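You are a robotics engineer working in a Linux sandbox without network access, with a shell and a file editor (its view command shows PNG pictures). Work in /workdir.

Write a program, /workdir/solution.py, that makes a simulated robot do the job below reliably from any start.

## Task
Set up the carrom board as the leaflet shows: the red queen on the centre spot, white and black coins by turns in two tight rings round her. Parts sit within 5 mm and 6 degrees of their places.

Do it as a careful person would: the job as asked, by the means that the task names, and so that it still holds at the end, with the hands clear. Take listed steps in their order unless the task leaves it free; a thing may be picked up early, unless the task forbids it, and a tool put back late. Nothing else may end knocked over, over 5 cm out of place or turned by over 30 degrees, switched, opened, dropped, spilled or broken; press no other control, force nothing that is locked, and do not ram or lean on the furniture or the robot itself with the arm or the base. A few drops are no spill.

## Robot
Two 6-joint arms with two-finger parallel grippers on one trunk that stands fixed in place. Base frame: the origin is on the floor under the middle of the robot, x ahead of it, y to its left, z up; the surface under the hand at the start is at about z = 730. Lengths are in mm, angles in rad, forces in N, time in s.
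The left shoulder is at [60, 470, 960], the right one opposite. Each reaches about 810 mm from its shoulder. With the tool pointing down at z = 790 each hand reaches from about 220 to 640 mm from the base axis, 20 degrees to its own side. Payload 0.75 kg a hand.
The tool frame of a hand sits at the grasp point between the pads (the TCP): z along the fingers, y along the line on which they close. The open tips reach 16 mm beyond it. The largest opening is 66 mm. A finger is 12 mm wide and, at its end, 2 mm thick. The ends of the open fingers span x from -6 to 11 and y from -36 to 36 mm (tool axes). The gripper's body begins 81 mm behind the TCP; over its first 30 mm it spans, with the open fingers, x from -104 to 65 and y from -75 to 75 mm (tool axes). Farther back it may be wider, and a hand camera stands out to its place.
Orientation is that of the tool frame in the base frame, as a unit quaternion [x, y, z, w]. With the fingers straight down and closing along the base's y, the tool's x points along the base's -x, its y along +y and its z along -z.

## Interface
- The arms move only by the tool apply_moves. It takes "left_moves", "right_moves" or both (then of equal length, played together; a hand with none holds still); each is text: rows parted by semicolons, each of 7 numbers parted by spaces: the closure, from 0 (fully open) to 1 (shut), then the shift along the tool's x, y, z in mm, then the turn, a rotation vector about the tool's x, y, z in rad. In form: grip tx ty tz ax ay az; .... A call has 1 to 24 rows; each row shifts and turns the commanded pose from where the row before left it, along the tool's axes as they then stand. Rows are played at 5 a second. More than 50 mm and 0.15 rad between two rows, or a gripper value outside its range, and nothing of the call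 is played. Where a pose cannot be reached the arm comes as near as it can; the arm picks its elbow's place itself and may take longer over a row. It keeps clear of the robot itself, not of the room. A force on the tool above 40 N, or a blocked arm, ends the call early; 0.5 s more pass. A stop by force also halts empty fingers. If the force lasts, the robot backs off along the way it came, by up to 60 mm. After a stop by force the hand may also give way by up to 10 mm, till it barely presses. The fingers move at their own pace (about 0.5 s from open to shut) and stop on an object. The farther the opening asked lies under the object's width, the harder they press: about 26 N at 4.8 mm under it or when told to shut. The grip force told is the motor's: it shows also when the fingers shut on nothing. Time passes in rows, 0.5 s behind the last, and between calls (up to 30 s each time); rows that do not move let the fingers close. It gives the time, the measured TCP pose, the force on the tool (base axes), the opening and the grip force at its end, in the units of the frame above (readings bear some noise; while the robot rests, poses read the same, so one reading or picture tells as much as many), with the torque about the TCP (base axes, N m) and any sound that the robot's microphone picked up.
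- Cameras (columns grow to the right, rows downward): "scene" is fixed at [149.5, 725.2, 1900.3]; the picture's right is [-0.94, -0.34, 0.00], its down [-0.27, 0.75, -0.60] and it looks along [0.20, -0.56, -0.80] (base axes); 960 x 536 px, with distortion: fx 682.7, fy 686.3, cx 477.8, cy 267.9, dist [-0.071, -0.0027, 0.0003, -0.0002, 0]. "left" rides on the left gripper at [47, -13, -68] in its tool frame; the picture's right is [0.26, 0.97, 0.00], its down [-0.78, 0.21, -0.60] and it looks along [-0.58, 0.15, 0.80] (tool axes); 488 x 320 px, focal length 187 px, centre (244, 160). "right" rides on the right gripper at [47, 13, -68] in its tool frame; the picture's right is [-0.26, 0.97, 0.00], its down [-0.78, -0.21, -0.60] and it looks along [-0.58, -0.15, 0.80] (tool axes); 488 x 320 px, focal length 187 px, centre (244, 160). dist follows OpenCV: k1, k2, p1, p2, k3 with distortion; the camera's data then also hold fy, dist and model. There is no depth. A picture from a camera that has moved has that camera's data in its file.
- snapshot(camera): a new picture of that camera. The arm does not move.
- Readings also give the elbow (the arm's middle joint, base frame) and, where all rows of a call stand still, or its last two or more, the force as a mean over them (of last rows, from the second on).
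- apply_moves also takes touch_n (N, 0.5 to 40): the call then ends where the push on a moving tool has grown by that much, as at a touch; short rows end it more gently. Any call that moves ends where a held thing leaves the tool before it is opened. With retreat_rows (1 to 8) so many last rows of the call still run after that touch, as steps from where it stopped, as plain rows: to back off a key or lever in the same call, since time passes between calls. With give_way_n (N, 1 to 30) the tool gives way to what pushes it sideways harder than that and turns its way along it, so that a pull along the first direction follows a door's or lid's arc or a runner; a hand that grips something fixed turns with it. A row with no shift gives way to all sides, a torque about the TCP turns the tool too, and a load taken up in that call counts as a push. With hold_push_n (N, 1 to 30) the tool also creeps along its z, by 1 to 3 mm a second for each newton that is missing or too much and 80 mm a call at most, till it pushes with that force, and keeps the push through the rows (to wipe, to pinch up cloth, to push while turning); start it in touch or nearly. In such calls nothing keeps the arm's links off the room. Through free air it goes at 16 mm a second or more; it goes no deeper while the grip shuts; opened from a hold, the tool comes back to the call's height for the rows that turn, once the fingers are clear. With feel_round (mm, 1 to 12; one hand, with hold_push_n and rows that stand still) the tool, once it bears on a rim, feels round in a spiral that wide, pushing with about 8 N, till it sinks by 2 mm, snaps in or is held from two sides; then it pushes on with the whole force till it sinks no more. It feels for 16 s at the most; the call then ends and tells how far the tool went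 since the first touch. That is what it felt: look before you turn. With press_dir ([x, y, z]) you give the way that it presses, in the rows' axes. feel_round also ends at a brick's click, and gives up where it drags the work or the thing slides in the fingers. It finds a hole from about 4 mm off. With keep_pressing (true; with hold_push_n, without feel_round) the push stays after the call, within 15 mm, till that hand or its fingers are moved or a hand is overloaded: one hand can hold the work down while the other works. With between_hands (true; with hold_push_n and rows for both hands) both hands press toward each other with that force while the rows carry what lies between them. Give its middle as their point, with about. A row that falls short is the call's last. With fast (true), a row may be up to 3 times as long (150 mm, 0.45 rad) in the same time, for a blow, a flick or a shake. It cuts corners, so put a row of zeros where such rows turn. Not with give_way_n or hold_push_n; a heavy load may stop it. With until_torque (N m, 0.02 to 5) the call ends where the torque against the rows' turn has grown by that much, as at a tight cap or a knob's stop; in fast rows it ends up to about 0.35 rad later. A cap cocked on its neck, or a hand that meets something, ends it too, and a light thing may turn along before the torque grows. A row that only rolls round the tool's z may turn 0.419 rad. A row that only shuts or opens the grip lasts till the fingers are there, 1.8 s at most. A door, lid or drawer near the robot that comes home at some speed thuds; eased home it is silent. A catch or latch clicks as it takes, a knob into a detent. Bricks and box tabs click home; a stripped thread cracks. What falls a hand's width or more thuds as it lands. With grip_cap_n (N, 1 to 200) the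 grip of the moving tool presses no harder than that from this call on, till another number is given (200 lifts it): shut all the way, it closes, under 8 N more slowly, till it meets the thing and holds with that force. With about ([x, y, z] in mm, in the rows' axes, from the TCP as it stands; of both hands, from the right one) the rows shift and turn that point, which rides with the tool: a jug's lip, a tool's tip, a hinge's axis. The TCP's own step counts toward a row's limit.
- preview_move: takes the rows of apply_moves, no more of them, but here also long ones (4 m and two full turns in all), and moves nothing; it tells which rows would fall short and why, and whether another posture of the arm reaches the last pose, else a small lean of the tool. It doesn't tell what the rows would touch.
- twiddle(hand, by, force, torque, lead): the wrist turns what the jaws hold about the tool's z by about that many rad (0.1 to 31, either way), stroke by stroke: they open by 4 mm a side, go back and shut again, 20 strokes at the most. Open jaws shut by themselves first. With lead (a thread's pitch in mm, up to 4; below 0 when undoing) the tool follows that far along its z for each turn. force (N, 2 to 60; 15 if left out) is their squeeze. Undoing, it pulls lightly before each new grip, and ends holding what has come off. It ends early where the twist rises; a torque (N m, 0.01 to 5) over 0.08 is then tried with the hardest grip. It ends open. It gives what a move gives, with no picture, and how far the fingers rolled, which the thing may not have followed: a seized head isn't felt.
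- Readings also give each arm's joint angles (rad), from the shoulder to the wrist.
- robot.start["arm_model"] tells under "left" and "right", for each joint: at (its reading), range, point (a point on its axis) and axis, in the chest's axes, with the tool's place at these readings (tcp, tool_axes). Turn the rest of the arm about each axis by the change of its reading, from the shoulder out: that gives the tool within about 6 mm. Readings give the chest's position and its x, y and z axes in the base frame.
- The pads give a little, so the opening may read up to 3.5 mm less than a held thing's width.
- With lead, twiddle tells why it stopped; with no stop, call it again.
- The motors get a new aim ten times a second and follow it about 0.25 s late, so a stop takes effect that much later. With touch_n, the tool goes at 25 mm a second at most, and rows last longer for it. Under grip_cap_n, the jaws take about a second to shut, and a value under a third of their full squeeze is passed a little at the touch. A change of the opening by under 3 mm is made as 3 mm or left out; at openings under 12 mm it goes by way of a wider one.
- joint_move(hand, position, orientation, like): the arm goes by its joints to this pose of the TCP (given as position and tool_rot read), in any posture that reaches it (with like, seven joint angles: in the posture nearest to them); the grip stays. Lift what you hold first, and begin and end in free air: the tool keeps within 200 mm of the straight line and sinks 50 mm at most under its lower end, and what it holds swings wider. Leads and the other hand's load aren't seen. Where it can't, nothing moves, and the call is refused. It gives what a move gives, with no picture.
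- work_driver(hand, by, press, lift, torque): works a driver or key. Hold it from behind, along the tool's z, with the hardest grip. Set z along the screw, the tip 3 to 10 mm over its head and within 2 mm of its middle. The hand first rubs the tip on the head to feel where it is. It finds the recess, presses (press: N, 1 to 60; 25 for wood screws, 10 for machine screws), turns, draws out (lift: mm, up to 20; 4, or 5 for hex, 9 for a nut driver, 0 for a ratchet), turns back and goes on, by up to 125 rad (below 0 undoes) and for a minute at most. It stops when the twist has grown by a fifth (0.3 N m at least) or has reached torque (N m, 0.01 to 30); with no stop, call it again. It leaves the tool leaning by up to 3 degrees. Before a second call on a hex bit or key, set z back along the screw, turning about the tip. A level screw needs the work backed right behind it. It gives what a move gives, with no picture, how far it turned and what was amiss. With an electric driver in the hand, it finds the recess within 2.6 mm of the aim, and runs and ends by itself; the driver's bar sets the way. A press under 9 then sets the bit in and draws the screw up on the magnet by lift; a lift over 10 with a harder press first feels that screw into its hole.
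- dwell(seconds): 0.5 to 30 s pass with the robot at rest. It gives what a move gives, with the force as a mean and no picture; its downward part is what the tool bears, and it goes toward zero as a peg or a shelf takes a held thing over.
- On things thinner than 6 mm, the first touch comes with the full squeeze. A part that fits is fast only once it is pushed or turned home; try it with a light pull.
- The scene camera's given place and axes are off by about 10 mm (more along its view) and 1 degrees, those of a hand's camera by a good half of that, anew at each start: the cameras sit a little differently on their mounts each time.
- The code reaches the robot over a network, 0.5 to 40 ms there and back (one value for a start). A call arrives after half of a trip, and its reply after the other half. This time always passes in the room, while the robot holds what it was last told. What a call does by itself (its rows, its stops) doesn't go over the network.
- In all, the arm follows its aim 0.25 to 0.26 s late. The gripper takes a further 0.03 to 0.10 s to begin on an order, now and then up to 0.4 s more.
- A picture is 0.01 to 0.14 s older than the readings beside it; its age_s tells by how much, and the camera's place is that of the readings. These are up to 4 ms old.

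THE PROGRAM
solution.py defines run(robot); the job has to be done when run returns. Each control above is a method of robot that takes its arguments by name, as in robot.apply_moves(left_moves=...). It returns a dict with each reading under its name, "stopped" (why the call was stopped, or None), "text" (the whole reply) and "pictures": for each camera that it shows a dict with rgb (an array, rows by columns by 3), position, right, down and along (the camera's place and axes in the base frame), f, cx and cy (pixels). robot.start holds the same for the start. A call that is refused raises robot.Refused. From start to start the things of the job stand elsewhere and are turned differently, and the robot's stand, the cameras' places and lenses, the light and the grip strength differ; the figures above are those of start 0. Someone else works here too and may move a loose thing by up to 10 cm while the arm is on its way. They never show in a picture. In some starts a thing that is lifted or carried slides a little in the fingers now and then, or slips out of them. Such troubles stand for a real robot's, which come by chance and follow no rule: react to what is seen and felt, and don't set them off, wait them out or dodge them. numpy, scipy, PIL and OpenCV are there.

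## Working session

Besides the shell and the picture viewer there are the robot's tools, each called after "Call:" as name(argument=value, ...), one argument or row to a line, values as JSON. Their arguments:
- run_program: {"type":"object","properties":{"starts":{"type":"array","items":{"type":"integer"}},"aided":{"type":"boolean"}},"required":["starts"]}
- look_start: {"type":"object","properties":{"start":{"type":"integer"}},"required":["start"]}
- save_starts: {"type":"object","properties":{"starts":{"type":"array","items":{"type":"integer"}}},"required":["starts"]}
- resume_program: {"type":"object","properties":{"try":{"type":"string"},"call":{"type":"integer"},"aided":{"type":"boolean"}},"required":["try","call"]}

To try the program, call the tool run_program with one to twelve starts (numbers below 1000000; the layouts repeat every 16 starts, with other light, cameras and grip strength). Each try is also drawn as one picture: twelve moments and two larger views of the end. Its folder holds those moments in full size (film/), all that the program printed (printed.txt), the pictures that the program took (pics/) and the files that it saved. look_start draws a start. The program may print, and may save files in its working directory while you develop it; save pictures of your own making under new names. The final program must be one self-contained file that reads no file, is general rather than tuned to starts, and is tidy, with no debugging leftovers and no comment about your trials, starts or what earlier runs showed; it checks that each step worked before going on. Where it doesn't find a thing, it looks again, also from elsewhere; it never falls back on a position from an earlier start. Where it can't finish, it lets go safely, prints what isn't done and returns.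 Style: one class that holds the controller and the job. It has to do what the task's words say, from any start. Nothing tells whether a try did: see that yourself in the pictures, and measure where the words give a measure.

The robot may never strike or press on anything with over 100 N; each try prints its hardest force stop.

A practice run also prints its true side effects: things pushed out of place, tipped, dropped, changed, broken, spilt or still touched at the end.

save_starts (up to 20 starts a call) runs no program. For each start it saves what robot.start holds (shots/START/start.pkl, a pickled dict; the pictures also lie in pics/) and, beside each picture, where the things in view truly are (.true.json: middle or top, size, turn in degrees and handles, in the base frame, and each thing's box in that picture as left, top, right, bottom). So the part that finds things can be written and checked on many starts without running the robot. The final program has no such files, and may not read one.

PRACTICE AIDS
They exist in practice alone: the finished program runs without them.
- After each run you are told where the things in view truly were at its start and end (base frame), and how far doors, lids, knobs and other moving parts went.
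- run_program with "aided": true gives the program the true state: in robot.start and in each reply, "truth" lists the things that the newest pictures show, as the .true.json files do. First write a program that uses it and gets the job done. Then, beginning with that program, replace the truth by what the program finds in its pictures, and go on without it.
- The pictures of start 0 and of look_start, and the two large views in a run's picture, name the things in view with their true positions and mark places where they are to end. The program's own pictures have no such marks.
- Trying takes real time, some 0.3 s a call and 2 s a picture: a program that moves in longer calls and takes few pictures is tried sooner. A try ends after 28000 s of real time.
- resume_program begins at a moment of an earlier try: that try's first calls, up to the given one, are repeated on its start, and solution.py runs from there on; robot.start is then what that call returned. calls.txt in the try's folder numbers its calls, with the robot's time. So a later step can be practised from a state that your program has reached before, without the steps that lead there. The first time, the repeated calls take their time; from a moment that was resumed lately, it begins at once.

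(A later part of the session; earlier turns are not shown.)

```bash
cd /workdir/src && ls && cat mk.sh && wc -l p*.py && cat p1.py
```

```text
dbg.py
ds.py
e.py
e1.py
e2.py
e3.py
e4.py
e5.py
e6.py
ed.py
lg.sh
mk.sh
old
p1.py
p2.py
p3.py
p4.py
pic.py
st.py
t1.py
t10.py
t11.py
t12.py
t13.py
t14.py
t15.py
t16.py
t17.py
t18.py
t19.py
t2.py
t20.py
t21.py
t22.py
t23.py
t24.py
t25.py
t26.py
t27.py
t28.py
t29.py
t3.py
t30.py
t31.py
t32.py
t33.py
t34.py
t35.py
t36.py
t37.py
t38.py
t39.py
t4.py
t40.py
t41.py
t42.py
t43.py
t44.py
t45.py
t46.py
t47.py
t48.py
t5.py
t50.py
t51.py
t52.py
t53.py
t54.py
t55.py
t6.py
t7.py
t8.py
t9.py
tr.py
x1.py
x_drag.py
x_drag2.py
x_drift.py
x_drop.py
x_drop2.py
x_frame.py
x_move.py
x_resume.py
x_rim.py
x_stop.py
#!/bin/bash
# mk.sh [limit|final]
cd /workdir/src
if [ "$1" = final ]; then cat p1.py p2.py p3.py p4.py > ../solution.py
else (cat p1.py p2.py p3.py p4.py dbg.py; echo "LIMIT=${1:-99999}") > ../solution.py; fi
python3 -m py_compile ../solution.py && echo built
  326 p1.py
  379 p2.py
  264 p3.py
  574 p4.py
   33 pic.py
 1576 total
"""Set up a carrom board: the queen in the centre, two rings of coins round her.

All places are in the board's frame (mm): the origin on the centre spot, x away
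from the robot, z up.  The hand cameras find their pose from the marks printed
on the board, which corrects the joint readings.  The left hand brings the coins
on its side to the board.  The right hand sets each coin down a little short of
its place and pushes it home slowly, as coins glide on the board.  The pattern
is inspected after every coin, and one that is off is drawn back by its top.
"""
from collections import Counter
from itertools import combinations, permutations, product
from types import SimpleNamespace

import cv2
import numpy as np
from scipy.spatial.transform import Rotation

HANDS = ("left", "right")
SIDE = {"left": -1, "right": 1}
JOINTS = [0, 1, 3, 4, 5, 6]          # the third of the seven readings is no joint
WAIST, SHOULDER, ELBOW, FOREARM, WRIST = range(5)
FOLDING = np.array([0, -0.5, 1, 0, -0.5, 0])    # joint motion that draws the wrist straight towards the shoulder
FULL_OPEN = 66.0
WRIST_TO_TCP = 199.7
REACH = 587.0                        # shoulder to wrist, with the shoulder near its stop
LEAST_TILT, MOST_TILT = 0.33, 0.72   # of the fingers from the vertical
LEAST_SWING = 0.15                   # of their lean from the arm's direction, for the last joint's stop
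TRAVEL_HEIGHT = 42.0
MOST_SAG = 9.0                       # under a move's goal, beyond which the commanded pose counts as lost
MOST_STEPS, MOST_CALIBRATIONS, MOST_KNOCKS = 200, 8, 6
PICK_OPENING, NARROW_OPENING, DRAG_OPENING = 44.0, 14.0, 5.0
GRIP_OFFSET, PUSH_OFFSET = 5.5, 23.5     # of a coin's middle ahead of the heel
STAND_FRONT, STAND_TOP = 215.0, 850.0    # the robot's stand with a margin, base frame
HEEL = np.array([-6.2, 0.0, 17.0])   # lowest edge of the leaning fingers, tool axes

RADIUS, THICKNESS = 15.0, 8.0        # of a coin
RIM, FACE = 12.5, 7.3                # radius and height of the ridge round its face
LEAST_SUPPORT = {"white": 0.45, "black": 0.31, "red": 0.31}    # share of a coin's edges that must show
TOLERANCE, GOOD_ENOUGH = 5.0, 2.8    # of a coin from its place
PITCH = 30.8                         # between neighbours in the pattern
FRAME_INNER, FRAME_MIDDLE, FRAME_OUTER, FRAME_TOP = 220.0, 235.0, 250.0, 14.0
TRAY_FLOOR = -8.0
POCKETS = np.array([(x, y) for x in (-198, 198) for y in (-198, 198)], float)
RED_DOTS = np.array([(0, 0, 0)] + [(sx * x, sy * y, 0) for x, y in ((154, 124), (124, 154))
                                   for sx in (-1, 1) for sy in (-1, 1)], float)
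BLACK_LINE, RED_LINE, RED_EDGE = range(3)
THIN_LINE_SIGHT = 190.0
BOARD_COLOUR = np.array([175.0, 150.0, 108.0])    # in a balanced picture

LAY_BEARING = np.pi / 3              # along a row of the pattern, so the fingers pass between its coins
RING_ROAD = 115.0                    # radius on which coins are carried round the pattern
SIDING = 163.0                       # radius on which they are put aside or handed over
SIDING_ANGLES = np.radians([146, 123, 168, 102, 189, 210, 231, 252, 273, 294, 315])
PARKING = {"left": np.array([-110.0, 350.0, 90.0]), "right": np.array([-70.0, -260.0, 90.0])}
CALIBRATION = {"left": [(-110, 110, 70), (-70, 120, 60), (-120, 130, 140), (-100, 110, 60), (-160, 60, 80),
                        (-20, 190, 90)],
               "right": [(-40, -110, 60), (-110, -20, 60), (-60, -60, 130), (-110, 100, 60), (-140, -150, 60),
                         (40, -170, 70)]}
LOOKOUTS = np.array([(x, y, 0) for x in (-60, -180) for y in (-460, -320, -130, 60, 200, 330, 460)]
                    + [(70, y, 0) for y in (-460, -320, -150, 180, 330, 460)] + [(-270, -60, 0)], float)
FRAME_LOOKOUTS = np.array([(x, -235, 0) for x in range(100, -201, -60)] + [(-235, y, 0) for y in range(-150, 151, 60)]
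                          + [(x, 235, 0) for x in range(-200, 101, 60)], float)
NEAR_LOOK, MIDDLE_LOOK, FAR_LOOK = 55.0, 90.0, 110.0    # heights of a looking hand
LOOK_LIMITS = (-270, -470, 0), (200, 470, 200)    # keep a looking hand off the robot's stand and the walls

# Rows of the estimated state: per arm the joint offsets, the camera's shift on
# its mount and the joints' play in the present pose; then the robot's base.
OFFSET, MOUNT, PLAY = ({"left": k, "right": k + 3} for k in range(3))
BASE = 6
ARM_SIGMA = [[0.02, 0.025, 0.03, 0.04, 0.04, 0.04], [0.012] * 3 + [7.0] * 3,
             [0.0007, 0.001, 0.001, 0.0015, 0.0015, 0.0015]]
BASE_SIGMA = [1e-5, 1e-5, 0.5, 300.0, 300.0, 1.5]


def turn(vector):
    return cv2.Rodrigues(np.asarray(vector, float))[0]


def rotation_vector(matrix):
    skew = np.array([matrix[2, 1] - matrix[1, 2], matrix[0, 2] - matrix[2, 0], matrix[1, 0] - matrix[0, 1]]) / 2
    sine = np.linalg.norm(skew) + 1e-12
    return skew / sine * np.arctan2(sine, (np.trace(matrix) - 1) / 2)


def pose(position, rotation):
    result = np.eye(4)
    result[:3, :3], result[:3, 3] = rotation, position
    return result


def pose_from_axes(position, axes):
    return pose(position, Rotation.from_matrix(np.transpose(axes)).as_matrix())


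def shifted(frame, step):
    """The frame, turned by step[:3] and shifted by step[3:]."""
    return pose(frame[:3, 3] + step[3:], turn(step[:3]) @ frame[:3, :3])


def step_between(start, end):
    return np.r_[rotation_vector(end[:3, :3] @ start[:3, :3].T), end[:3, 3] - start[:3, 3]]


def transform(frame, points):
    return np.asarray(points, float) @ frame[:3, :3].T + frame[:3, 3]


def heading(angle):
    """Level unit vectors."""
    return np.stack([np.cos(angle), np.sin(angle), np.zeros_like(angle, float)], -1)


SPOKES = heading(np.arange(60) * np.pi / 30)


def at_height(xy, z):
    xy = np.asarray(xy, float)[..., :2]
    return np.concatenate([xy, np.full(xy.shape[:-1] + (1,), z)], -1)


def distance(a, b):
    """Level distance."""
    return np.linalg.norm(np.asarray(a)[..., :2] - np.asarray(b)[..., :2], axis=-1)


def distance_from_way(point, start, end):
    """Level distance from the straight way between two points."""
    way = (end - start)[:2]
    return distance(point, start[:2] + way * np.clip((point - start)[:2] @ way / (way @ way + 1e-9), 0, 1))


def off_centre(point):
    """The distance from the centre as the square frame measures it."""
    return np.abs(np.asarray(point)[..., :2]).max(-1)


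def project(view, camera, points):
    local = (np.asarray(points, float) - camera[:3, 3]) @ camera[:3, :3]
    return view.focal * local[..., :2] / np.maximum(local[..., 2:], 1.0) + view.centre


def on_plane(view, pixels, z):
    rays = at_height((pixels - view.centre) / view.focal, 1.0) @ view.camera[:3, :3].T
    return view.camera[:3, 3] + rays * (z - view.camera[2, 3]) / np.minimum(rays[..., 2:], -1e-3)


def sample(image, pixels):
    pixels = np.asarray(pixels, np.float32)
    return cv2.remap(image, pixels.reshape(-1, pixels.shape[-2], 2), None,
                     cv2.INTER_LINEAR).reshape(pixels.shape[:-1] + image.shape[2:])


def robust_fit(residuals, x, information, scale, noise):
    """Gauss-Newton against a zero-mean prior, blind to residuals well over scale."""
    for _ in range(4):
        errors = residuals(x)
        jacobian = np.stack([residuals(x + d) - errors for d in 1e-4 * np.eye(len(x))], 1) / 1e-4
        weights = (noise * (1 + (errors / scale) ** 2)) ** -2
        total = jacobian.T @ (weights[:, None] * jacobian) + information
        x = x - np.linalg.solve(total, jacobian.T @ (weights * errors) + information @ x)
    return x, total, residuals(x)


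def board_marks():
    """Points on the printed marks, each with its outward normal, its kind and from how far it surely shows."""
    marks = []

    def circle(centre, radius, kind, count, sight=THIN_LINE_SIGHT):
        normals = heading((np.arange(count) + 0.5) * 2 * np.pi / count)
        marks.append((at_height(centre, 0) + radius * normals, normals, np.full(count, kind), np.full(count, sight)))

    def line(start, end, angle, count):
        marks.append((at_height(np.linspace(start, end, count), 0), heading(np.full(count, angle)),
                      np.full(count, BLACK_LINE), np.full(count, THIN_LINE_SIGHT)))

    circle((0, 0), 81.35, BLACK_LINE, 180, np.inf)
    circle((0, 0), 77.0, RED_LINE, 120)
    for dot in RED_DOTS[1:]:
        circle(dot, 8.45, RED_EDGE, 14, np.inf)
    for k in range(4):
        angle = k * np.pi / 2
        quarter = turn([0, 0, angle])[:2, :2]
        for x in (142, 166):
            line(quarter @ (x, -106), quarter @ (x, 106), angle, 44)
        line(quarter @ (112, 112), quarter @ (160, 160), angle - np.pi / 4, 16)
        circle(quarter @ (93.9, 93.9), 16.65, BLACK_LINE, 24)
    return [np.concatenate(part) for part in zip(*marks)]


def pattern():
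    """The places of the leaflet, in the order of laying: from the far side to the near."""
    places = [("red", np.zeros(3))]
    for k in range(6):
        angle = k * np.pi / 3
        places += [("black" if k % 2 else "white", PITCH * heading(angle)),
                   ("white", 2 * PITCH * heading(angle)),
                   ("black", np.sqrt(3) * PITCH * heading(angle + np.pi / 6))]
    places.sort(key=lambda place: (-round(place[1] @ heading(LAY_BEARING)), np.linalg.norm(place[1])))
    return [SimpleNamespace(kind=kind, at=at, repairs=0) for kind, at in places]


def first_estimate():
    """The state and its covariance before anything is seen: exact arms and the board ahead of the robot."""
    state = np.zeros((7, 6))
    state[BASE, 3:] = -550.0, 100.0, -744.0
    return state, np.diag(np.ravel(ARM_SIGMA * 2 + [BASE_SIGMA]) ** 2)


def new_coin(kind, at, support, tilted=False):
    """A coin as far as it is known: at is the middle of its underside, or of its foot if it is tilted."""
    return SimpleNamespace(kind=kind, at=at, support=support, tilted=tilted)


class Interrupted(Exception):
    """A step was cut short and has to be begun anew."""


class Unfinished(Exception):
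    """The job cannot go on."""


class Carrom:
    """Controller and job."""

    def __init__(self, robot):
        self.robot = robot
        self.reading = robot.start
        self.model = robot.start["arm_model"]
        self.chest = np.array(robot.start["chest position"], float)
        self.marks, self.mark_normals, self.mark_kinds, self.mark_sights = board_marks()
        self.state, self.covariance = first_estimate()
        self.flange, self.nominal_mount, self.fingertips = {}, {}, {}
        self.gains = {hand: np.ones(3) for hand in HANDS}
        for hand in HANDS:
            picture = robot.start["pictures"][hand]
            self.flange[hand] = pose_from_axes(self.model[hand]["tcp"], self.model[hand]["tool_axes"])
            camera = pose_from_axes(picture["position"], [picture[axis] for axis in ("right", "down", "along")])
            self.nominal_mount[hand] = np.linalg.inv(self.forward(hand, self.joints(hand))) @ camera
        self.places, self.coins, self.tried = pattern(), [], []
        self.stock = Counter(place.kind for place in self.places)
        self.tours, self.vacated = {}, []
        self.calibrated, self.calibrations_left, self.active = set(), MOST_CALIBRATIONS, "right"
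        self.knocks = 0
        self.aim = {hand: self.joints(hand) for hand in HANDS}
        self.way = {hand: np.ones(6) for hand in HANDS}
        self.extra_lag = {hand: np.zeros((2, 6)) for hand in HANDS}
        self.command = dict.fromkeys(HANDS)
        self.opening = dict.fromkeys(HANDS, FULL_OPEN)
        self.held = dict.fromkeys(HANDS)

    # ---- Where the hands truly are

    def joints(self, hand):
        return np.array(self.reading[hand + "_joint angles"], float)[JOINTS]

    def true_joints(self, hand):
        return self.joints(hand) + self.state[OFFSET[hand]] + self.state[PLAY[hand]]

    def width(self, hand):
        return self.reading[hand + "_grip_width"]

    def forward(self, hand, angles):
        """The tool's pose in the base frame at these joint angles."""
        model = self.model[hand]
        frame = pose(self.chest, np.eye(3))
        for angle, joint in zip(angles, JOINTS):
            point = np.array(model["point"][joint])
            rotation = turn(np.array(model["axis"][joint]) * (angle - model["at"][joint]))
            frame = frame @ pose(point - rotation @ point, rotation)
        return frame @ self.flange[hand]

    def base(self):
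        return shifted(np.eye(4), self.state[BASE])

    def tool(self, hand, angles=None):
        return self.base() @ self.forward(hand, self.true_joints(hand) if angles is None else angles)

    def heel(self, hand, angles=None):
        return transform(self.tool(hand, angles), HEEL)

    def mount(self, hand):
        return shifted(self.nominal_mount[hand], self.state[MOUNT[hand]])

    def camera(self, hand):
        return self.tool(hand) @ self.mount(hand)

    def loosen(self, row, sigma):
        """Allow for a change in one row of the state."""
        spread = np.zeros(self.state.shape)
        spread[row] = sigma
        self.covariance = self.covariance + np.diag(spread.ravel() ** 2)

    def fuse(self, view, predict, match, reaches, least, noise=2.0):
        """Kalman update from points of known place that are found in a picture.

        predict() is the camera's pose by the state; match(camera, reach) gives
        the points, their pixels and the directions along which these hold.
        The update is made only if at least so many of them agree.
        """
        prior, state = predict(), self.state
        columns = []
        for nudge in 1e-4 * np.eye(state.size):
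            self.state = state + nudge.reshape(state.shape)
            columns.append(step_between(prior, predict()) / 1e-4)
        self.state = state
        jacobian = np.transpose(columns)
        spread = jacobian @ self.covariance @ jacobian.T
        information, step = np.linalg.inv(spread), np.zeros(6)
        for reach in reaches:
            points, pixels, normals = match(shifted(prior, step), reach)
            if len(points) < least:
                return False
            scale = max(0.4, reach / 4)
            step, total, errors = robust_fit(
                lambda x: ((project(view, shifted(prior, x), points) - pixels) * normals).sum(1),
                step, information, scale, min(2 * scale, noise))
        if (np.abs(errors) < 1.75 * scale).sum() < max(least, len(errors) / 2):
            return False
        gain = self.covariance @ jacobian.T @ information
        for _ in range(3):
            missing = step_between(predict(), shifted(prior, step))
            self.state = self.state + (gain @ missing).reshape(state.shape)
        self.covariance = self.covariance - gain @ (spread - np.linalg.inv(total)) @ gain.T
        self.covariance = (self.covariance + self.covariance.T) / 2
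        return True
```

```bash
cd /workdir/src && cat p2.py
```

```text
    # ---- Seeing the board and the fingers

    def picture(self, hand):
        """A new picture, as maps of the features that marks and coins show in."""
        shot = self.robot.snapshot(camera=hand)["pictures"][hand]
        rgb = np.float32(shot["rgb"] * self.gains[hand])
        image = cv2.GaussianBlur(rgb, (0, 0), 0.7) + 4
        red, green, blue = cv2.split(image)
        ground = cv2.morphologyEx(image, cv2.MORPH_CLOSE, np.ones((7, 7), np.uint8))
        wood = cv2.erode(np.uint8((ground[..., 0] > 55) & (ground[..., 1] > 0.6 * ground[..., 0])), None)
        ink = (1 - image / ground) * wood[..., None]
        warmth = np.minimum(red - blue, 2.2 * (green - blue).clip(0) + 8)
        view = SimpleNamespace(
            hand=hand, image=image, focal=shot["f"], centre=np.array([shot["cx"], shot["cy"]]),
            camera=self.camera(hand), on_board=False, redness=(red - green) / (red + green + 20),
            warmth=warmth / max(np.percentile(warmth, 85), 30),
            black_ink=ink[..., 0], red_ink=1.5 * np.maximum(ink[..., 1] - ink[..., 0], 0),
            relief=np.log(cv2.GaussianBlur(rgb @ np.float32([0.4, 0.25, 0.35]), (0, 0), 0.5) + 14))
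        view.clear = self.clear_of_fingers(view)
        return view

    def clear_of_fingers(self, view):
        """Mask of the pixels that neither the hand's own fingers hide nor a coin between them."""
        hulls = [[(-6, 5.5, 1, 16.5), (-14, 14, 22, -30), (-20, 12, 34, -62)],
                 [(-14, 18, 30, -38), (-14, 20, 40, -62)]]
        if self.held[view.hand]:
            hulls.append([(-16, 14, -RADIUS, 8), (-16, 14, -RADIUS, 20)])
        mask = np.ones(view.image.shape[:2], np.uint8)
        for side in (-1, 1):
            for hull in hulls:
                corners = [(x, side * (self.width(view.hand) / 2 + y), z)
                           for back, front, thick, z in hull for x in (back, front) for y in (0, thick)]
                pixels = np.clip(project(view, self.mount(view.hand), corners), -3000, 3000)
                cv2.fillConvexPoly(mask, cv2.convexHull(np.int32(pixels.round())), 0)
        mask[[0, -1]] = mask[:, [0, -1]] = 0
        return np.float32(cv2.erode(mask, np.ones((5, 5), np.uint8)))

    @staticmethod
    def cross_sections(view, camera, points, normals, reach):
        """Short rows of pixels across a level curve: the pixels, their normals, the rows."""
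        pixels = project(view, camera, points)
        along = project(view, camera, points + 0.3 * np.cross((0, 0, 1), normals)) - pixels
        across = along[:, ::-1] * (-1, 1) / (np.linalg.norm(along, axis=1, keepdims=True) + 1e-9)
        offsets = np.arange(-reach - 1, reach + 1.01, 0.5)
        return across, pixels[:, None] + offsets[:, None] * across[:, None]

    @staticmethod
    def peaks(rows, values, least):
        """The best peak of each row, the middle being favoured: its pixel and whether it counts."""
        count = values.shape[1]
        favour = np.exp(-0.5 * np.linspace(-1, 1, count) ** 2)
        inner = values[:, 1:-1]
        is_peak = (inner >= values[:, :-2]) & (inner >= values[:, 2:])
        best = np.argmax(inner * is_peak * favour[1:-1], 1) + 1
        row = np.arange(len(values))
        before, top, after = (values[row, best + k] for k in (-1, 0, 1))
        fraction = np.clip(0.5 * (before - after) / np.minimum(before - 2 * top + after, -1e-6), -1, 1)
        pixels = rows[row, best] + fraction[:, None] * (rows[:, 1] - rows[:, 0])
        return pixels, is_peak[row, best - 1] & (top > least)

    def marks_in_view(self, view, camera):
        seen = sample(view.clear, project(view, camera, self.marks)) > 0.5
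        at_coin_height = self.marks + (camera[:3, 3] - self.marks) * THICKNESS / camera[2, 3]
        for coin in self.coins:
            seen &= (distance(self.marks, coin.at) > RADIUS + 4) & (distance(at_coin_height, coin.at) > RADIUS + 1)
        return seen

    def match_marks(self, view, camera, seen, reach):
        """Find these marks within reach of where they should be: their points, pixels and normals."""
        if not seen.any():
            return np.zeros((0, 3)), np.zeros((0, 2)), np.zeros((0, 2))
        points, kinds = self.marks[seen], self.mark_kinds[seen]
        across, rows = self.cross_sections(view, camera, points, self.mark_normals[seen], reach)
        normal = across[:, None]

        def smooth(image, shift=0.0):
            return sum(sample(image, rows + shift * normal + k * normal[..., ::-1] * (1, -1))
                       for k in (-1, 0, 1)) / 3

        edge = (smooth(view.redness, -1) - smooth(view.redness, 1)) * (smooth(view.redness, -2.5) > 0.3)
        values = np.choose(kinds[:, None], [smooth(view.black_ink), smooth(view.red_ink), edge])
        pixels, found = self.peaks(rows, values, 0.07)
        return points[found], pixels[found], across[found]

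    def agreement(self, view):
        """The share of the marks that must show in a picture and do so where the state has them."""
        camera = self.camera(view.hand)
        due = self.marks_in_view(view, camera) & (np.linalg.norm(self.marks - camera[:3, 3], axis=1) < self.mark_sights)
        if due.sum() < 12:
            return 0.0
        points, pixels, across = self.match_marks(view, camera, due, 2)
        return (np.abs(((project(view, camera, points) - pixels) * across).sum(1)) < 0.9).sum() / due.sum()

    def track_board(self, view, before, reaches, least, agreement):
        """Correct the state by the marks; if the picture does not bear the result out, go back to before."""
        def match(camera, reach):
            return self.match_marks(view, camera, self.marks_in_view(view, camera), reach)

        view.on_board = (self.fuse(view, lambda: self.camera(view.hand), match, reaches, least)
                         and self.agreement(view) > agreement)
        if not view.on_board:
            self.state, self.covariance = before
        view.camera = self.camera(view.hand)
        return view.on_board

    def look(self, hand):
        """A new picture, with the hand's pose corrected by the marks that it shows."""
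        view, before = self.picture(hand), (self.state, self.covariance)
        if not self.track_board(view, before, (5, 3, 2), 40, 0.8):
            self.loosen(OFFSET[hand], 0.003)
            self.loosen(BASE, (0, 0, 0.005, 3, 3, 0))    # the board may have slid a little
            self.track_board(view, before, (14, 9, 6, 4, 2, 2), 60, 0.65)
        return view

    @staticmethod
    def pairings(view, pixels):
        """Ways to pair red blobs with the board's dots, the likeliest first; -1 stands for no dot."""
        blobs, dots, scores = on_plane(view, pixels, 0.0) @ (1, 1j, 0), RED_DOTS @ (1, 1j, 0), Counter()
        for (blob, other_blob), (dot, other_dot) in product(combinations(blobs, 2), permutations(dots, 2)):
            ratio = (other_blob - blob) / (other_dot - dot)
            if abs(np.log(ratio)) < 0.6:
                centre = blob - ratio * dot
                gaps = np.abs(blobs[:, None] - centre - ratio * dots)
                pairing = tuple(np.where(gaps.min(1) < 22, gaps.argmin(1), -1))
                score = np.exp(-0.5 * (gaps.min(0) / 15) ** 2).sum() - abs(centre) / 400 - abs(np.log(ratio))
                scores[pairing] = max(scores[pairing], score)
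        return [np.array(pairing) for pairing, _ in scores.most_common(8)]

    def find_board(self, view, least):
        """Find the board anywhere in a picture: roughly by at least so many red dots, then by all marks."""
        _, _, boxes, pixels = cv2.connectedComponentsWithStats(np.uint8(view.redness * view.clear > 0.3))
        pixels = pixels[1:][boxes[1:, cv2.CC_STAT_AREA] >= 10]

        def match(camera, reach):
            gaps = distance(pixels[:, None], project(view, camera, RED_DOTS))
            dots = pairing if reach > 100 else np.where(gaps.min(1) < 22, gaps.argmin(1), -1)
            return (np.repeat(RED_DOTS[dots[dots >= 0]], 2, 0), np.repeat(pixels[dots >= 0], 2, 0),
                    np.tile(np.eye(2), ((dots >= 0).sum(), 1)))

        before = self.state, self.covariance
        for agreement, pairing in product((0.92, 0.8, 0.65), self.pairings(view, pixels)):
            if self.fuse(view, lambda: self.camera(view.hand), match, (400, 60, 16, 8), 2 * least, 1.0):
                self.covariance = before[1]    # the dots give only a start, as some are partly hidden
                if self.track_board(view, before, (10, 6, 4, 2, 2), 90, agreement):
                    self.balance(view)
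                    return True
        return False

    def balance(self, view):
        """Even out the light and the camera's colour cast by the bare board beside the marks."""
        pixels = project(view, view.camera, self.marks + 8 * self.mark_normals)
        colours = sample(view.image, pixels)[sample(view.clear, pixels) > 0.5]
        self.gains[view.hand] *= BOARD_COLOUR / np.median(colours, 0)

    def fingertip_edges(self, view, side):
        """The two edges that a fingertip shows against the board, for fuse."""
        corners = np.array([(5.0, side * (self.width(view.hand) / 2 + thick), 16.0) for thick in (2, 0)])
        origin = project(view, self.mount(view.hand), corners[1]) - (45, 40)
        red = view.image[..., 0]
        patch = sample(red, origin + np.stack(np.meshgrid(*[np.arange(0, 90, 0.25)] * 2), -1))
        dark = cv2.threshold(np.uint8(np.minimum(patch, 160)), 0, 1, cv2.THRESH_BINARY_INV | cv2.THRESH_OTSU)[1]
        dark = cv2.morphologyEx(dark, cv2.MORPH_OPEN, cv2.getStructuringElement(cv2.MORPH_ELLIPSE, (11, 11)))
        labels = cv2.connectedComponents(dark)[1]
        border = labels[:, 0 if side < 0 else -1]
        if not border.any():
            return []
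        finger = np.uint8(labels == np.bincount(border[border > 0]).argmax())
        outline = max(cv2.findContours(finger, cv2.RETR_EXTERNAL, cv2.CHAIN_APPROX_NONE)[0], key=len)[:, 0]
        outline = origin + np.roll(outline, -np.argmax(outline @ (-0.6 * side, -0.8)), 0) / 4
        if len(outline) < 200:
            return []
        front, end = sorted((outline[16:60], outline[-60:-16]), key=lambda edge: -side * edge[:, 0].mean())
        edges = []
        for corner, edge in zip(corners, (front, end[np.linalg.norm(end - outline[0], axis=1) < 12])):
            if len(edge) < 10:
                continue
            normal = np.linalg.svd(edge - edge.mean(0))[2][1]
            rows = edge[:, None] + np.arange(-3, 3.01, 0.5)[:, None] * normal
            edge = self.peaks(rows, np.abs(sample(red, rows + normal / 2) - sample(red, rows - normal / 2)), 0)[0]
            edges.append((corner, edge.mean(0), np.linalg.svd(edge - edge.mean(0))[2][1]))
        return edges

    def fit_mount(self, view, edges):
        """Find how the camera sits on the hand from the fingertips' edges."""
        found = [np.array(part) for part in zip(*edges)]
        return len(edges) >= 10 and self.fuse(view, lambda: self.mount(view.hand), lambda *_: found,
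                                              (200, 20, 8, 4, 2.4), 9)

    # ---- Seeing coins

    @staticmethod
    def rings(view, at, radii, z=FACE):
        """Pixels of circles round a coin's axis, spoke by spoke."""
        return project(view, view.camera, at + SPOKES[:, None] * np.asarray(radii)[:, None] + (0, 0, z))

    def face_points(self, view, at, reach):
        """Match the groove and rim of a coin's face: points, their pixels, which are found, which in view."""
        radii = RIM + np.arange(-reach - 0.3, reach + 0.31, 0.3)
        rows = [self.rings(view, at, radii + offset) for offset in (-4.8, -2.4, 0, 2.0)]
        dish, groove, rim, side = (sample(view.relief, row) for row in rows)
        clear = np.minimum(sample(view.clear, rows[1]), sample(view.clear, rows[3])) > 0.5
        ridge = 0.5 * (dish - groove) + (rim - groove) + np.minimum(rim - side, rim - groove + 0.05)
        grooved = np.minimum(rim - groove, dish - groove + 0.02) > 0.012
        pixels, found = self.peaks(rows[2], ridge * clear, 0.03)
        return at + RIM * SPOKES + (0, 0, FACE), pixels, found & grooved.any(1), clear[:, len(radii) // 2]

    def outline_points(self, view, at, reach):
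        """The same for the outline against the wood, which is all that a dark coin shows from afar."""
        eye, rounding = view.camera[:3, 3], 1.5
        edge = at + (14.4 - rounding) * SPOKES
        slant = ((eye - edge) * SPOKES).sum(1, keepdims=True) / (eye[2] - at[2] - THICKNESS / 2)
        points = (edge + rounding * (SPOKES - slant * (0, 0, 1)) / np.hypot(1, slant)
                  + np.where(slant > 0, rounding, THICKNESS - rounding) * (0, 0, 1))
        across, rows = self.cross_sections(view, view.camera, points, SPOKES, reach + 1.5)
        clear = sample(view.clear, rows) > 0.5
        rise = sample(view.warmth, rows + across[:, None]) - sample(view.warmth, rows - across[:, None])
        return points, *self.peaks(rows, rise * clear, 0.06), clear[:, clear.shape[1] // 2]

    def fit_coin(self, view, guess, slack):
        """The coin within about slack of guess, or None."""
        kind = self.colour(view, guess)
        if not kind:
            return None
        on_spot = kind == "red" and distance(guess, (0, 0)) < 35
        outlined = kind != "white" and not on_spot
        matchers = [self.face_points, self.outline_points][:1 + outlined]
        spokes = np.tile(SPOKES, (len(matchers), 1))
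        height_sigma = 3.5 if self.floor_level(guess) == TRAY_FLOOR else 0.3
        information, shift = np.diag(np.array([10.0, 10.0, height_sigma]) ** -2), np.zeros(3)
        pixels_per_mm = view.focal / np.linalg.norm(view.camera[:3, 3] - guess)
        for reach in (slack, 1.6, 1.2):
            points, pixels, found, visible = map(np.concatenate, zip(*(match(view, guess + shift, reach)
                                                                       for match in matchers)))
            found &= visible
            if found.mean() < 0.2:
                return None
            across = self.cross_sections(view, view.camera, points, spokes, 0)[0][found]
            points, pixels, scale = points[found] - shift, pixels[found], reach / 3 * pixels_per_mm
            shift, _, errors = robust_fit(
                lambda x: ((project(view, view.camera, points + x) - pixels) * across).sum(1),
                shift, information, scale, 1.5 * scale)
        at, support = guess + shift, (np.abs(errors) < max(0.6, 0.55 * pixels_per_mm)).sum() / len(spokes)
        needed = (0.32 if outlined else 0.42) if self.stands_out(view, kind, at) else 0.68
        if support < max(0.18, needed * visible.mean()) or distance(at, POCKETS).min() < 22:
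            return None
        coin = new_coin(kind, at, support)
        return None if on_spot and distance(at, (0, 0)) < 12 and not self.shows(view, coin) else coin

    def stands_out(self, view, kind, at):
        """Whether the rim differs from its surroundings as that of such a coin does."""
        pixels = self.rings(view, at, (12.3, 14.5, 17.5))
        pixels = pixels[(sample(view.clear, pixels[:, :2]) > 0.5).all(1)]
        if len(pixels) < 8:
            return False
        if kind == "red":
            return np.percentile(sample(view.redness, pixels)[:, 0], 20) > 0.18
        if kind == "black" and self.floor_level(at) == FRAME_TOP:    # the frame is as dark, but brown
            rim, _, around = sample(view.redness, pixels).T
            return np.median(around) - np.percentile(rim, 75) > 0.018
        if kind == "black":
            on_bare_board = off_centre(at) < FRAME_INNER - 3 * RADIUS    # where nothing else is dark
            return on_bare_board or np.percentile(sample(view.warmth, pixels) @ (-1, 0, 1), 70) > 0.3
        return np.median(sample(view.relief, pixels) @ (1, -1, 0)) > 0.06

    def shows(self, view, coin):
        """Whether a coin seems to lie where it should; the queen's groove tells her from the centre spot."""
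        pixels = self.rings(view, coin.at, (RIM, RIM - 2.4))
        grooves = sample(view.relief, pixels)[(sample(view.clear, pixels) > 0.5).all(1)] @ (1, -1)
        return (self.colour(view, coin.at) == coin.kind and self.stands_out(view, coin.kind, coin.at)
                and (coin.kind != "red" or (grooves > 0.045).sum() > 0.36 * len(grooves)))

    def colour(self, view, at, radii=(5, 7.5, 10, 12)):
        """The kind of coin that the colours at this place speak for, or None."""
        def colours(circles, z):
            pixels = self.rings(view, at, circles, z)
            return sample(view.image, pixels)[sample(view.clear, pixels) > 0.5]

        inside = colours(radii, FACE)
        reds, greens, blues = colours((22, 30, 45, 70, 100), 0).T
        wood = (reds > 50) & (reds < 1.7 * greens) & (reds > 1.25 * blues)
        if len(inside) < 30 or wood.sum() < 12:
            return None
        (red, green, blue), reds, blues = np.median(inside, 0), reds[wood], blues[wood]
        if red > 1.7 * green and red > 50:
            return "red"
        if red < 0.66 * np.median(reds) and red - blue < 0.4 * np.median(reds - blues) and blue > 0.66 * red:
            return "black"
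        if red > 0.45 * np.median(reds) and blue / red > np.percentile(blues / reds, 30):
            return "white"
        return None

    @staticmethod
    def floor_level(xy):
        """The height that a coin is likely to lie at."""
        out = off_centre(xy)
        return 0.0 if out < FRAME_INNER else FRAME_TOP if out < FRAME_OUTER else TRAY_FLOOR

    @staticmethod
    def ring_centres(view, middle, span, level):
        """Points within about span of middle that look like the face of a coin lying at this level."""
        steps = np.arange(-span - 16, span + 16, 0.8)
        grid = at_height(np.stack(np.meshgrid(steps, steps), -1) + middle[:2], level + FACE)
        pixels = project(view, view.camera, grid)
        clear = cv2.erode(sample(view.clear, pixels), None)
        dx, dy = np.meshgrid(*[0.8 * np.arange(-23, 24)] * 2)
        radius = np.hypot(dx, dy) + 1e-6

        def ring(size, blur=0.6):
            weights = np.exp(-0.5 * ((radius - size) / blur) ** 2)
            return weights / weights.sum()

        visible, faces = np.maximum(cv2.filter2D(clear, -1, ring(RIM)), 0.6), []
        for image, rise in ((view.relief, 0.45 * ring(11.3) - 0.23 * ring(8.9) - 0.32 * ring(13.7)),
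                            (view.warmth, 0.55 * ring(RADIUS, 1.2))):
            gy, gx = np.gradient(sample(image, pixels))
            weight = clear / (np.hypot(gx, gy) + 0.012)
            score = (cv2.filter2D(gx * weight, -1, rise * dx / radius)
                     + cv2.filter2D(gy * weight, -1, rise * dy / radius)) / visible
            faces += list(grid[(score > 0.13) & (score == cv2.dilate(score, np.ones((19, 19))))])
        return faces

    def find_coins(self, view, middle, span):
        """All coins that the picture shows within span of middle."""
        faces, coins = self.ring_centres(view, middle, span, self.floor_level(middle)), []
        if RADIUS < abs(off_centre(middle) - FRAME_MIDDLE) < span:
            faces += [face for face in self.ring_centres(view, middle, span, FRAME_TOP)
                      if self.floor_level(face) == FRAME_TOP]
        for face in faces:
            level = self.floor_level(face)
            guess = at_height(on_plane(view, project(view, view.camera, face), level + FACE), level)
            if guess[0] < FRAME_OUTER and distance(guess, middle) < span:
                coins.append(self.fit_coin(view, guess, 2.0))
        coins = sorted(filter(None, coins), key=lambda coin: -coin.support)
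        return [coin for k, coin in enumerate(coins)
                if all(distance(coin.at, other.at) > 22 for other in coins[:k])]

    @staticmethod
    def oval_scores(image, clear):
        """For each pixel of a view from above, at 1 mm a pixel: how well edges outline a tilted coin round it."""
        gy, gx = np.gradient(np.log(cv2.medianBlur(image, 5) + 20), axis=(0, 1))
        edges = ((gx + 1j * gy) ** 2).sum(-1)
        edges *= cv2.erode(clear, None) / (np.abs(edges) + 0.03 ** 2)
        facing = [cv2.dilate(np.float32((edges * np.exp(-2j * np.pi * k / 16)).real.clip(0) ** 2), None)
                  for k in range(16)]
        rim, scores = np.exp(2j * np.pi * np.arange(32) / 32), np.zeros(edges.shape)
        for width in (6.0, 8.5, 11.0, 13.0, 15.0):
            for axis in np.exp(1j * np.pi * np.arange(12) / 12):
                points = axis * (15.5 * rim.real + 1j * width * rim.imag)
                normals = np.angle(axis * (width * rim.real + 15.5j * rim.imag)) * 16 / np.pi
                hits = np.array([np.roll(facing[round(normal) % 16], (-round(point.imag), -round(point.real)), (0, 1))
                                 for point, normal in zip(points, normals)])
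                quarters = np.roll(hits, 4, 0).reshape(4, 8, *scores.shape).mean(1)
                scores = np.maximum(scores, (quarters.mean(0) + quarters.min(0)) / 2)
        return scores

    def find_tilted(self, view, kind):
        """Coins below the camera that lean or stand on edge, the best first; their feet are clear of the frame."""
        steps, eye = np.arange(-120.0, 120.0), view.camera[:3, 3]
        grid = at_height(np.stack(np.meshgrid(steps, steps), -1) + eye[:2], 7.0)
        pixels = project(view, view.camera, grid)
        scores = self.oval_scores(sample(view.image, pixels), sample(view.clear, pixels))
        scores *= distance(grid, eye) < min(100.0, 0.75 * eye[2])
        coins = []
        for row, column in np.argwhere((scores > 0.6) & (scores == cv2.dilate(scores, np.ones((25, 25))))):
            inside = off_centre(grid[row, column]) < FRAME_MIDDLE
            middle = on_plane(view, pixels[row, column], 13.0 if inside else 1.0)
            out = off_centre(middle)
            foot = at_height(middle * (min(out, FRAME_INNER - 11) if inside else max(out, FRAME_OUTER + 11)) / out,
                             0.0 if inside else TRAY_FLOOR)
            of_the_board = (distance(middle, POCKETS).min() < 15
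                            or (kind == "red" and distance(middle, RED_DOTS).min() < 12))
            wood = sample(view.warmth, self.rings(view, foot, (19, 23), 0)) > 0.15
            on_table = inside or (middle[0] > -FRAME_OUTER - 20 and wood.mean() > 0.35)
            known = any(distance(coin.at, foot) < 13 for coin in self.coins if not coin.tilted)
            of_the_kind = self.colour(view, middle - (0, 0, FACE), (1.5, 3, 4.5)) == kind
            if of_the_kind and on_table and not of_the_board and not known:
                coins.append(new_coin(kind, foot, scores[row, column], True))
        return sorted(coins, key=lambda coin: -coin.support)
```

```bash
cd /workdir/src && cat p3.py
```

```text
    # ---- Moving

    @staticmethod
    def orientation(bearing, tilt):
        """Fingers leaning towards bearing, the camera on their far side."""
        return turn([0, 0, bearing]) @ turn([0, np.pi - tilt, 0]) @ turn([0, 0, np.pi])

    def stance(self, hand, angles=None):
        """The hand's pose as x, y, z of its heel, bearing and tilt."""
        tool = self.tool(hand, angles)
        return np.r_[transform(tool, HEEL), np.arctan2(tool[0, 1], -tool[1, 1]), np.arccos(-tool[2, 2])]

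    def tool_at(self, stance):
        rotation = self.orientation(*stance[3:])
        return pose(stance[:3] - rotation @ HEEL, rotation)

    def shoulder(self, hand):
        return transform(self.base(), self.chest + self.model[hand]["point"][1])

    def azimuth(self, hand, point):
        way = point[:2] - self.shoulder(hand)[:2]
        return np.arctan2(way[1], way[0])

    def stretch(self, hand, stance):
        """How far the wrist would be from the shoulder."""
        return np.linalg.norm(transform(self.tool_at(stance), (0, 0, -WRIST_TO_TCP)) - self.shoulder(hand))

    def reach(self, hand):
        return REACH + 200 * min(0.0, self.state[OFFSET[hand], SHOULDER])

    def straight_bearing(self, hand, point):
        """The bearing with which the hand reaches farthest."""
        return self.azimuth(hand, point) + SIDE[hand] * LEAST_SWING

    def least_tilt(self, hand, point, bearing):
        """The least tilt at which the hand reaches a coin at this point, or None."""
        for tilt in np.arange(LEAST_TILT, MOST_TILT + 1e-3, 0.01):
            heel = point - GRIP_OFFSET * heading(bearing)
            if self.stretch(hand, np.r_[heel, bearing, tilt]) < self.reach(hand):
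                return tilt
        return None

    def easy_bearing(self, hand, point):
        """Close in, the fingers lean across the arm, or they would line up with the forearm."""
        across = np.interp(distance(point, self.shoulder(hand)), (280, 600), (1.05, 0.35))
        return self.azimuth(hand, point) + SIDE[hand] * across

    def easy_stance(self, hand, point, tilt=0.0):
        """A stance at this point with the wrist well within its range."""
        bearing = self.easy_bearing(hand, point)
        return np.r_[point, bearing, max(tilt, self.least_tilt(hand, point, bearing) or MOST_TILT)]

    @staticmethod
    def descend_error(error, angles, free):
        """Damped Newton steps on the free joints."""
        angles = np.array(angles, float)
        for _ in range(40):
            now = error(angles)
            if np.abs(now).max() < 0.02:
                break
            jacobian = np.stack([error(angles + d) - now for d in 1e-5 * np.eye(6)[free]], 1) / 1e-5
            step = np.linalg.solve(jacobian.T @ jacobian + 4 * np.eye(len(free)), jacobian.T @ now)
            angles[free] -= step * min(1, 0.3 / np.abs(step).max())
        return angles

    def solve(self, hand, stance, seed=(0.3, 0.3, 1.5, 0.2, 1.0, 2.6)):
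        """The true joint angles for a stance, turned or drawn in if it is out of reach."""
        bearing = SIDE[hand] * max(SIDE[hand] * stance[3], SIDE[hand] * self.straight_bearing(hand, stance))
        goal = self.tool_at(np.r_[stance[:3], bearing, stance[4]])
        outward = transform(goal, (0, 0, -WRIST_TO_TCP)) - self.shoulder(hand)
        goal[:3, 3] -= outward * max(0, 1 - (self.reach(hand) + 3) / np.linalg.norm(outward))
        return self.descend_error(
            lambda angles: step_between(goal, self.tool(hand, angles)) * (200, 200, 200, 1, 1, 1),
            seed, list(range(6)))

    def swing(self, hand, angles, point, keep_shoulder=False):
        """The angles that bring the heel to a point nearby with the fewest and smoothest joints."""
        outward = WRIST if abs(angles[FOREARM]) < 0.5 and angles[ELBOW] < 1.6 else ELBOW
        free = [WAIST, outward] if keep_shoulder else [WAIST, outward, SHOULDER]
        return self.descend_error(lambda q: (self.heel(hand, q) - point)[:len(free)], angles, free)

    def lag(self, hand, angles, way):
        """How far each joint's aim must lie from where friction and load will let it stop.

        A joint that is to stand still is aimed at the middle of its slack,
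        but for the shoulder, whose slack is too wide to cross for nothing.
        """
        lever = distance(self.heel(hand, angles), self.shoulder(hand)) / 500
        rising = np.array([2.5, -5, -2, 3.5, 3.5, 3.5]) / 1000 + self.extra_lag[hand][0]
        falling = np.array([-2.5, -12 - 31 * lever, -13, -3.5, -3.5, -3.5]) / 1000 + self.extra_lag[hand][1]
        still = (rising + falling) / 2
        still[SHOULDER] = rising[SHOULDER] - 0.006
        return np.select([way > 0, way < 0], [rising, falling], still)

    def rows_to(self, hand, goal):
        """Rows that take the commanded pose to goal."""
        step = step_between(self.command[hand], goal)
        count = int(max(np.linalg.norm(step[:3]) / 0.14, np.linalg.norm(step[3:]) / 48)) + 1
        rows = []
        for _ in range(count):
            axes = self.command[hand][:3, :3]
            rows.append(np.r_[step[3:] @ axes, step[:3] @ axes] / count)
            self.command[hand] = shifted(self.command[hand], step / count)
        return rows

    def take_reading(self, hand, reading):
        """Take over the readings after a move, which makes the estimate less sure."""
        moved = np.abs(np.array(reading[hand + "_joint angles"])[JOINTS] - self.joints(hand)).max()
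        self.reading = reading
        rows = slice(6 * PLAY[hand], 6 * PLAY[hand] + 6)
        self.state[PLAY[hand]] = self.covariance[rows] = self.covariance[:, rows] = 0
        self.loosen(PLAY[hand], ARM_SIGMA[2])
        self.loosen(OFFSET[hand], 0.0015 * moved)

    def order(self, hand, control, /, **arguments):
        """Use one of the robot's controls; if it is refused or stopped, both hands' commanded poses are lost."""
        try:
            self.take_reading(hand, control(**arguments))
            stop = self.reading["stopped"]
            self.knocks += bool(stop) and "held thing" not in stop
            trouble = stop or ("out of reach" in self.reading["text"] and "a move fell short")
        except self.robot.Refused as refusal:
            trouble = refusal
        if trouble:
            self.command = dict.fromkeys(HANDS)
            raise Interrupted(f"the {hand} arm: {trouble}")

    def play(self, hand, rows):
        closure = 1 - self.opening[hand] / FULL_OPEN
        lines = [" ".join(f"{value:.6f}" for value in (closure, *row)) for row in rows]
        for first in range(0, len(lines), 24):
            self.order(hand, self.robot.apply_moves, **{hand + "_moves": ";".join(lines[first:first + 24])})

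    def drive(self, hand, path, learn=True):
        """Run through these true joint angles, each joint aimed past its friction."""
        here = self.true_joints(hand)
        offset = here - self.joints(hand)
        lowest, highest = np.transpose(self.model[hand]["range"])[:, JOINTS] + [[0.004], [-0.004]]
        rows, travel = [], np.zeros(6)
        for angles in path:
            move = angles - here
            way = np.sign(move) * (np.abs(move) > 2e-4)
            usual = self.lag(hand, angles, way)
            same = way == self.way[hand]
            local = self.aim[hand] - (here - offset) - self.lag(hand, here, self.way[hand])
            local = np.where(same | (way == 0), local, np.clip(local, -0.004, 0.004))
            self.aim[hand] = np.clip(angles - offset + usual + np.exp(-np.abs(move) / 0.02) * local, lowest, highest)
            rows += self.rows_to(hand, self.forward(hand, self.aim[hand]))
            self.way[hand], here, travel = way, angles, move + same * travel
        self.play(hand, rows + [np.zeros(6)])
        # The commanded pose wanders a little with each move, which along the arm shifts the joints far.
        wander = FOLDING * ((self.aim[hand] - self.joints(hand) - usual) @ FOLDING) / (FOLDING @ FOLDING)
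        self.aim[hand] = self.aim[hand] - 0.9 * wander
        self.command[hand] = self.forward(hand, self.aim[hand])
        if learn:
            surprise = np.clip(self.aim[hand] - self.joints(hand) - usual, -0.008, 0.008)
            self.extra_lag[hand] += 0.15 * surprise * [travel > 0.015, travel < -0.015]
            if self.heel(hand)[2] < self.heel(hand, path[-1])[2] - MOST_SAG:
                self.command[hand] = None
                raise Interrupted(f"the {hand} hand hangs lower than it was told")

    @staticmethod
    def divided(start, end, step):
        count = int(np.max(np.abs(end - start) / step)) + 1
        return list(np.linspace(start, end, count + 1)[1:])

    def route(self, hand, stances):
        """Joint angles along straight lines through these stances."""
        path, here = [self.true_joints(hand)], self.stance(hand)
        for stance in stances:
            for between in self.divided(here, stance, np.array([28, 28, 15, 0.1, 0.08])):
                path += self.divided(path[-1], self.solve(hand, between, path[-1]), 0.11)
            here = stance
        return path[1:]

    def over(self, hand, stance):
        """Stances that lead to this one at a height clear of the frame."""
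        here = self.stance(hand)
        start, end = here.copy(), stance.copy()
        start[2], end[2] = max(here[2], TRAVEL_HEIGHT), max(stance[2], TRAVEL_HEIGHT)
        return [start] * int(here[2] < TRAVEL_HEIGHT - 12) + [end] + [stance] * int(stance[2] < TRAVEL_HEIGHT)

    def travel(self, hand, stance):
        self.drive(hand, self.route(hand, self.over(hand, stance)))

    def arrive(self, hand, way, stance, short, height):
        """Follow a way and end short of a stance and above it, where nudges can take over."""
        path = self.route(hand, way)
        point = stance[:3] - short * heading(stance[3]) + (0, 0, height)
        goal = self.swing(hand, self.solve(hand, stance, path[-1]), point)
        self.drive(hand, path + self.divided(path[-1], goal, 0.05))

    def approach(self, hand, stance, short, height):
        """Arrive from above."""
        above = stance + np.r_[(0, 0, height + 16) - (short + 8) * heading(stance[3]), 0, 0]
        self.arrive(hand, self.over(hand, above), stance, short, height)

    def nudge(self, hand, point, pace=0.025, learn=True):
        """A short, exact move of the heel; the shoulder is spared a slight rise, as it sticks."""
        here = self.true_joints(hand)
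        goal = self.swing(hand, here, point)
        if -0.005 < goal[SHOULDER] - here[SHOULDER] < 0:
            goal = self.swing(hand, here, point, keep_shoulder=True)
        self.drive(hand, self.divided(here, goal, pace), learn)

    def relax(self, hand):
        """Let the joints stop pulling, or the hand would spring aside as it leaves what it touches."""
        self.way[hand] = np.zeros(6)
        self.aim[hand] = self.joints(hand) + self.lag(hand, self.true_joints(hand), self.way[hand])
        self.drive(hand, [self.true_joints(hand)])

    def withdraw(self, hand, short, height):
        """Draw the hand up and back, after taking up the shoulder's slack."""
        here, stance = self.true_joints(hand), self.stance(hand)
        path = [here - slack * np.eye(6)[SHOULDER] for slack in (0.001, 0.002)]
        for fraction in (0.06, 0.13, 0.22, 0.35, 0.6, 1):
            point = stance[:3] + fraction * (-short * heading(stance[3]) + (0, 0, height))
            path.append(self.swing(hand, path[-1], point))
        self.drive(hand, path)

    def set_opening(self, hand, opening):
        self.opening[hand] = opening
        self.play(hand, [np.zeros(6)] * 2)

    def jump(self, hand, stance):
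        """Go to a stance by the joints, which also sets the commanded pose anew."""
        angles = self.solve(hand, stance) - self.state[OFFSET[hand]]
        goal = self.forward(hand, angles)
        self.order(hand, self.robot.joint_move, hand=hand, position=goal[:3, 3].tolist(),
                   orientation=Rotation.from_matrix(goal[:3, :3]).as_quat().tolist(),
                   like=np.insert(angles, 2, 0).tolist())
        self.command[hand], self.aim[hand], self.way[hand] = goal, angles, np.zeros(6)

    def rise(self, hand):
        """Go straight up; if the commanded pose was lost, go on to where it can be set anew."""
        height = self.heel(hand)[2]
        if self.command[hand] is not None:
            self.withdraw(hand, 0, max(5, TRAVEL_HEIGHT - height))
            return
        if height < 70:
            self.command[hand] = self.forward(hand, self.joints(hand))
            self.play(hand, [row for _ in range(4) for row in self.rows_to(
                hand, shifted(self.command[hand], np.array([0, 0, 0, 0, 0, (100 - height) / 4])))])
        self.jump(hand, self.easy_stance(hand, PARKING[hand]))

    def use(self, hand):
        """Give this hand the board to itself."""
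        other = HANDS[hand == "left"]
        for lost in (other, hand):
            if self.command[lost] is None:
                self.active = lost
                self.rise(lost)
        if other in self.calibrated:
            self.park(other)
        self.active = hand

    def park(self, hand):
        """Take the hand off the board, unless it is high up beside it already."""
        heel = self.heel(hand)
        beside = SIDE[hand] * heel[1] < -300 or distance(heel, PARKING[hand]) < 30
        if not beside or heel[2] < 60:
            self.active = hand
            self.travel(hand, self.easy_stance(hand, PARKING[hand]))
```

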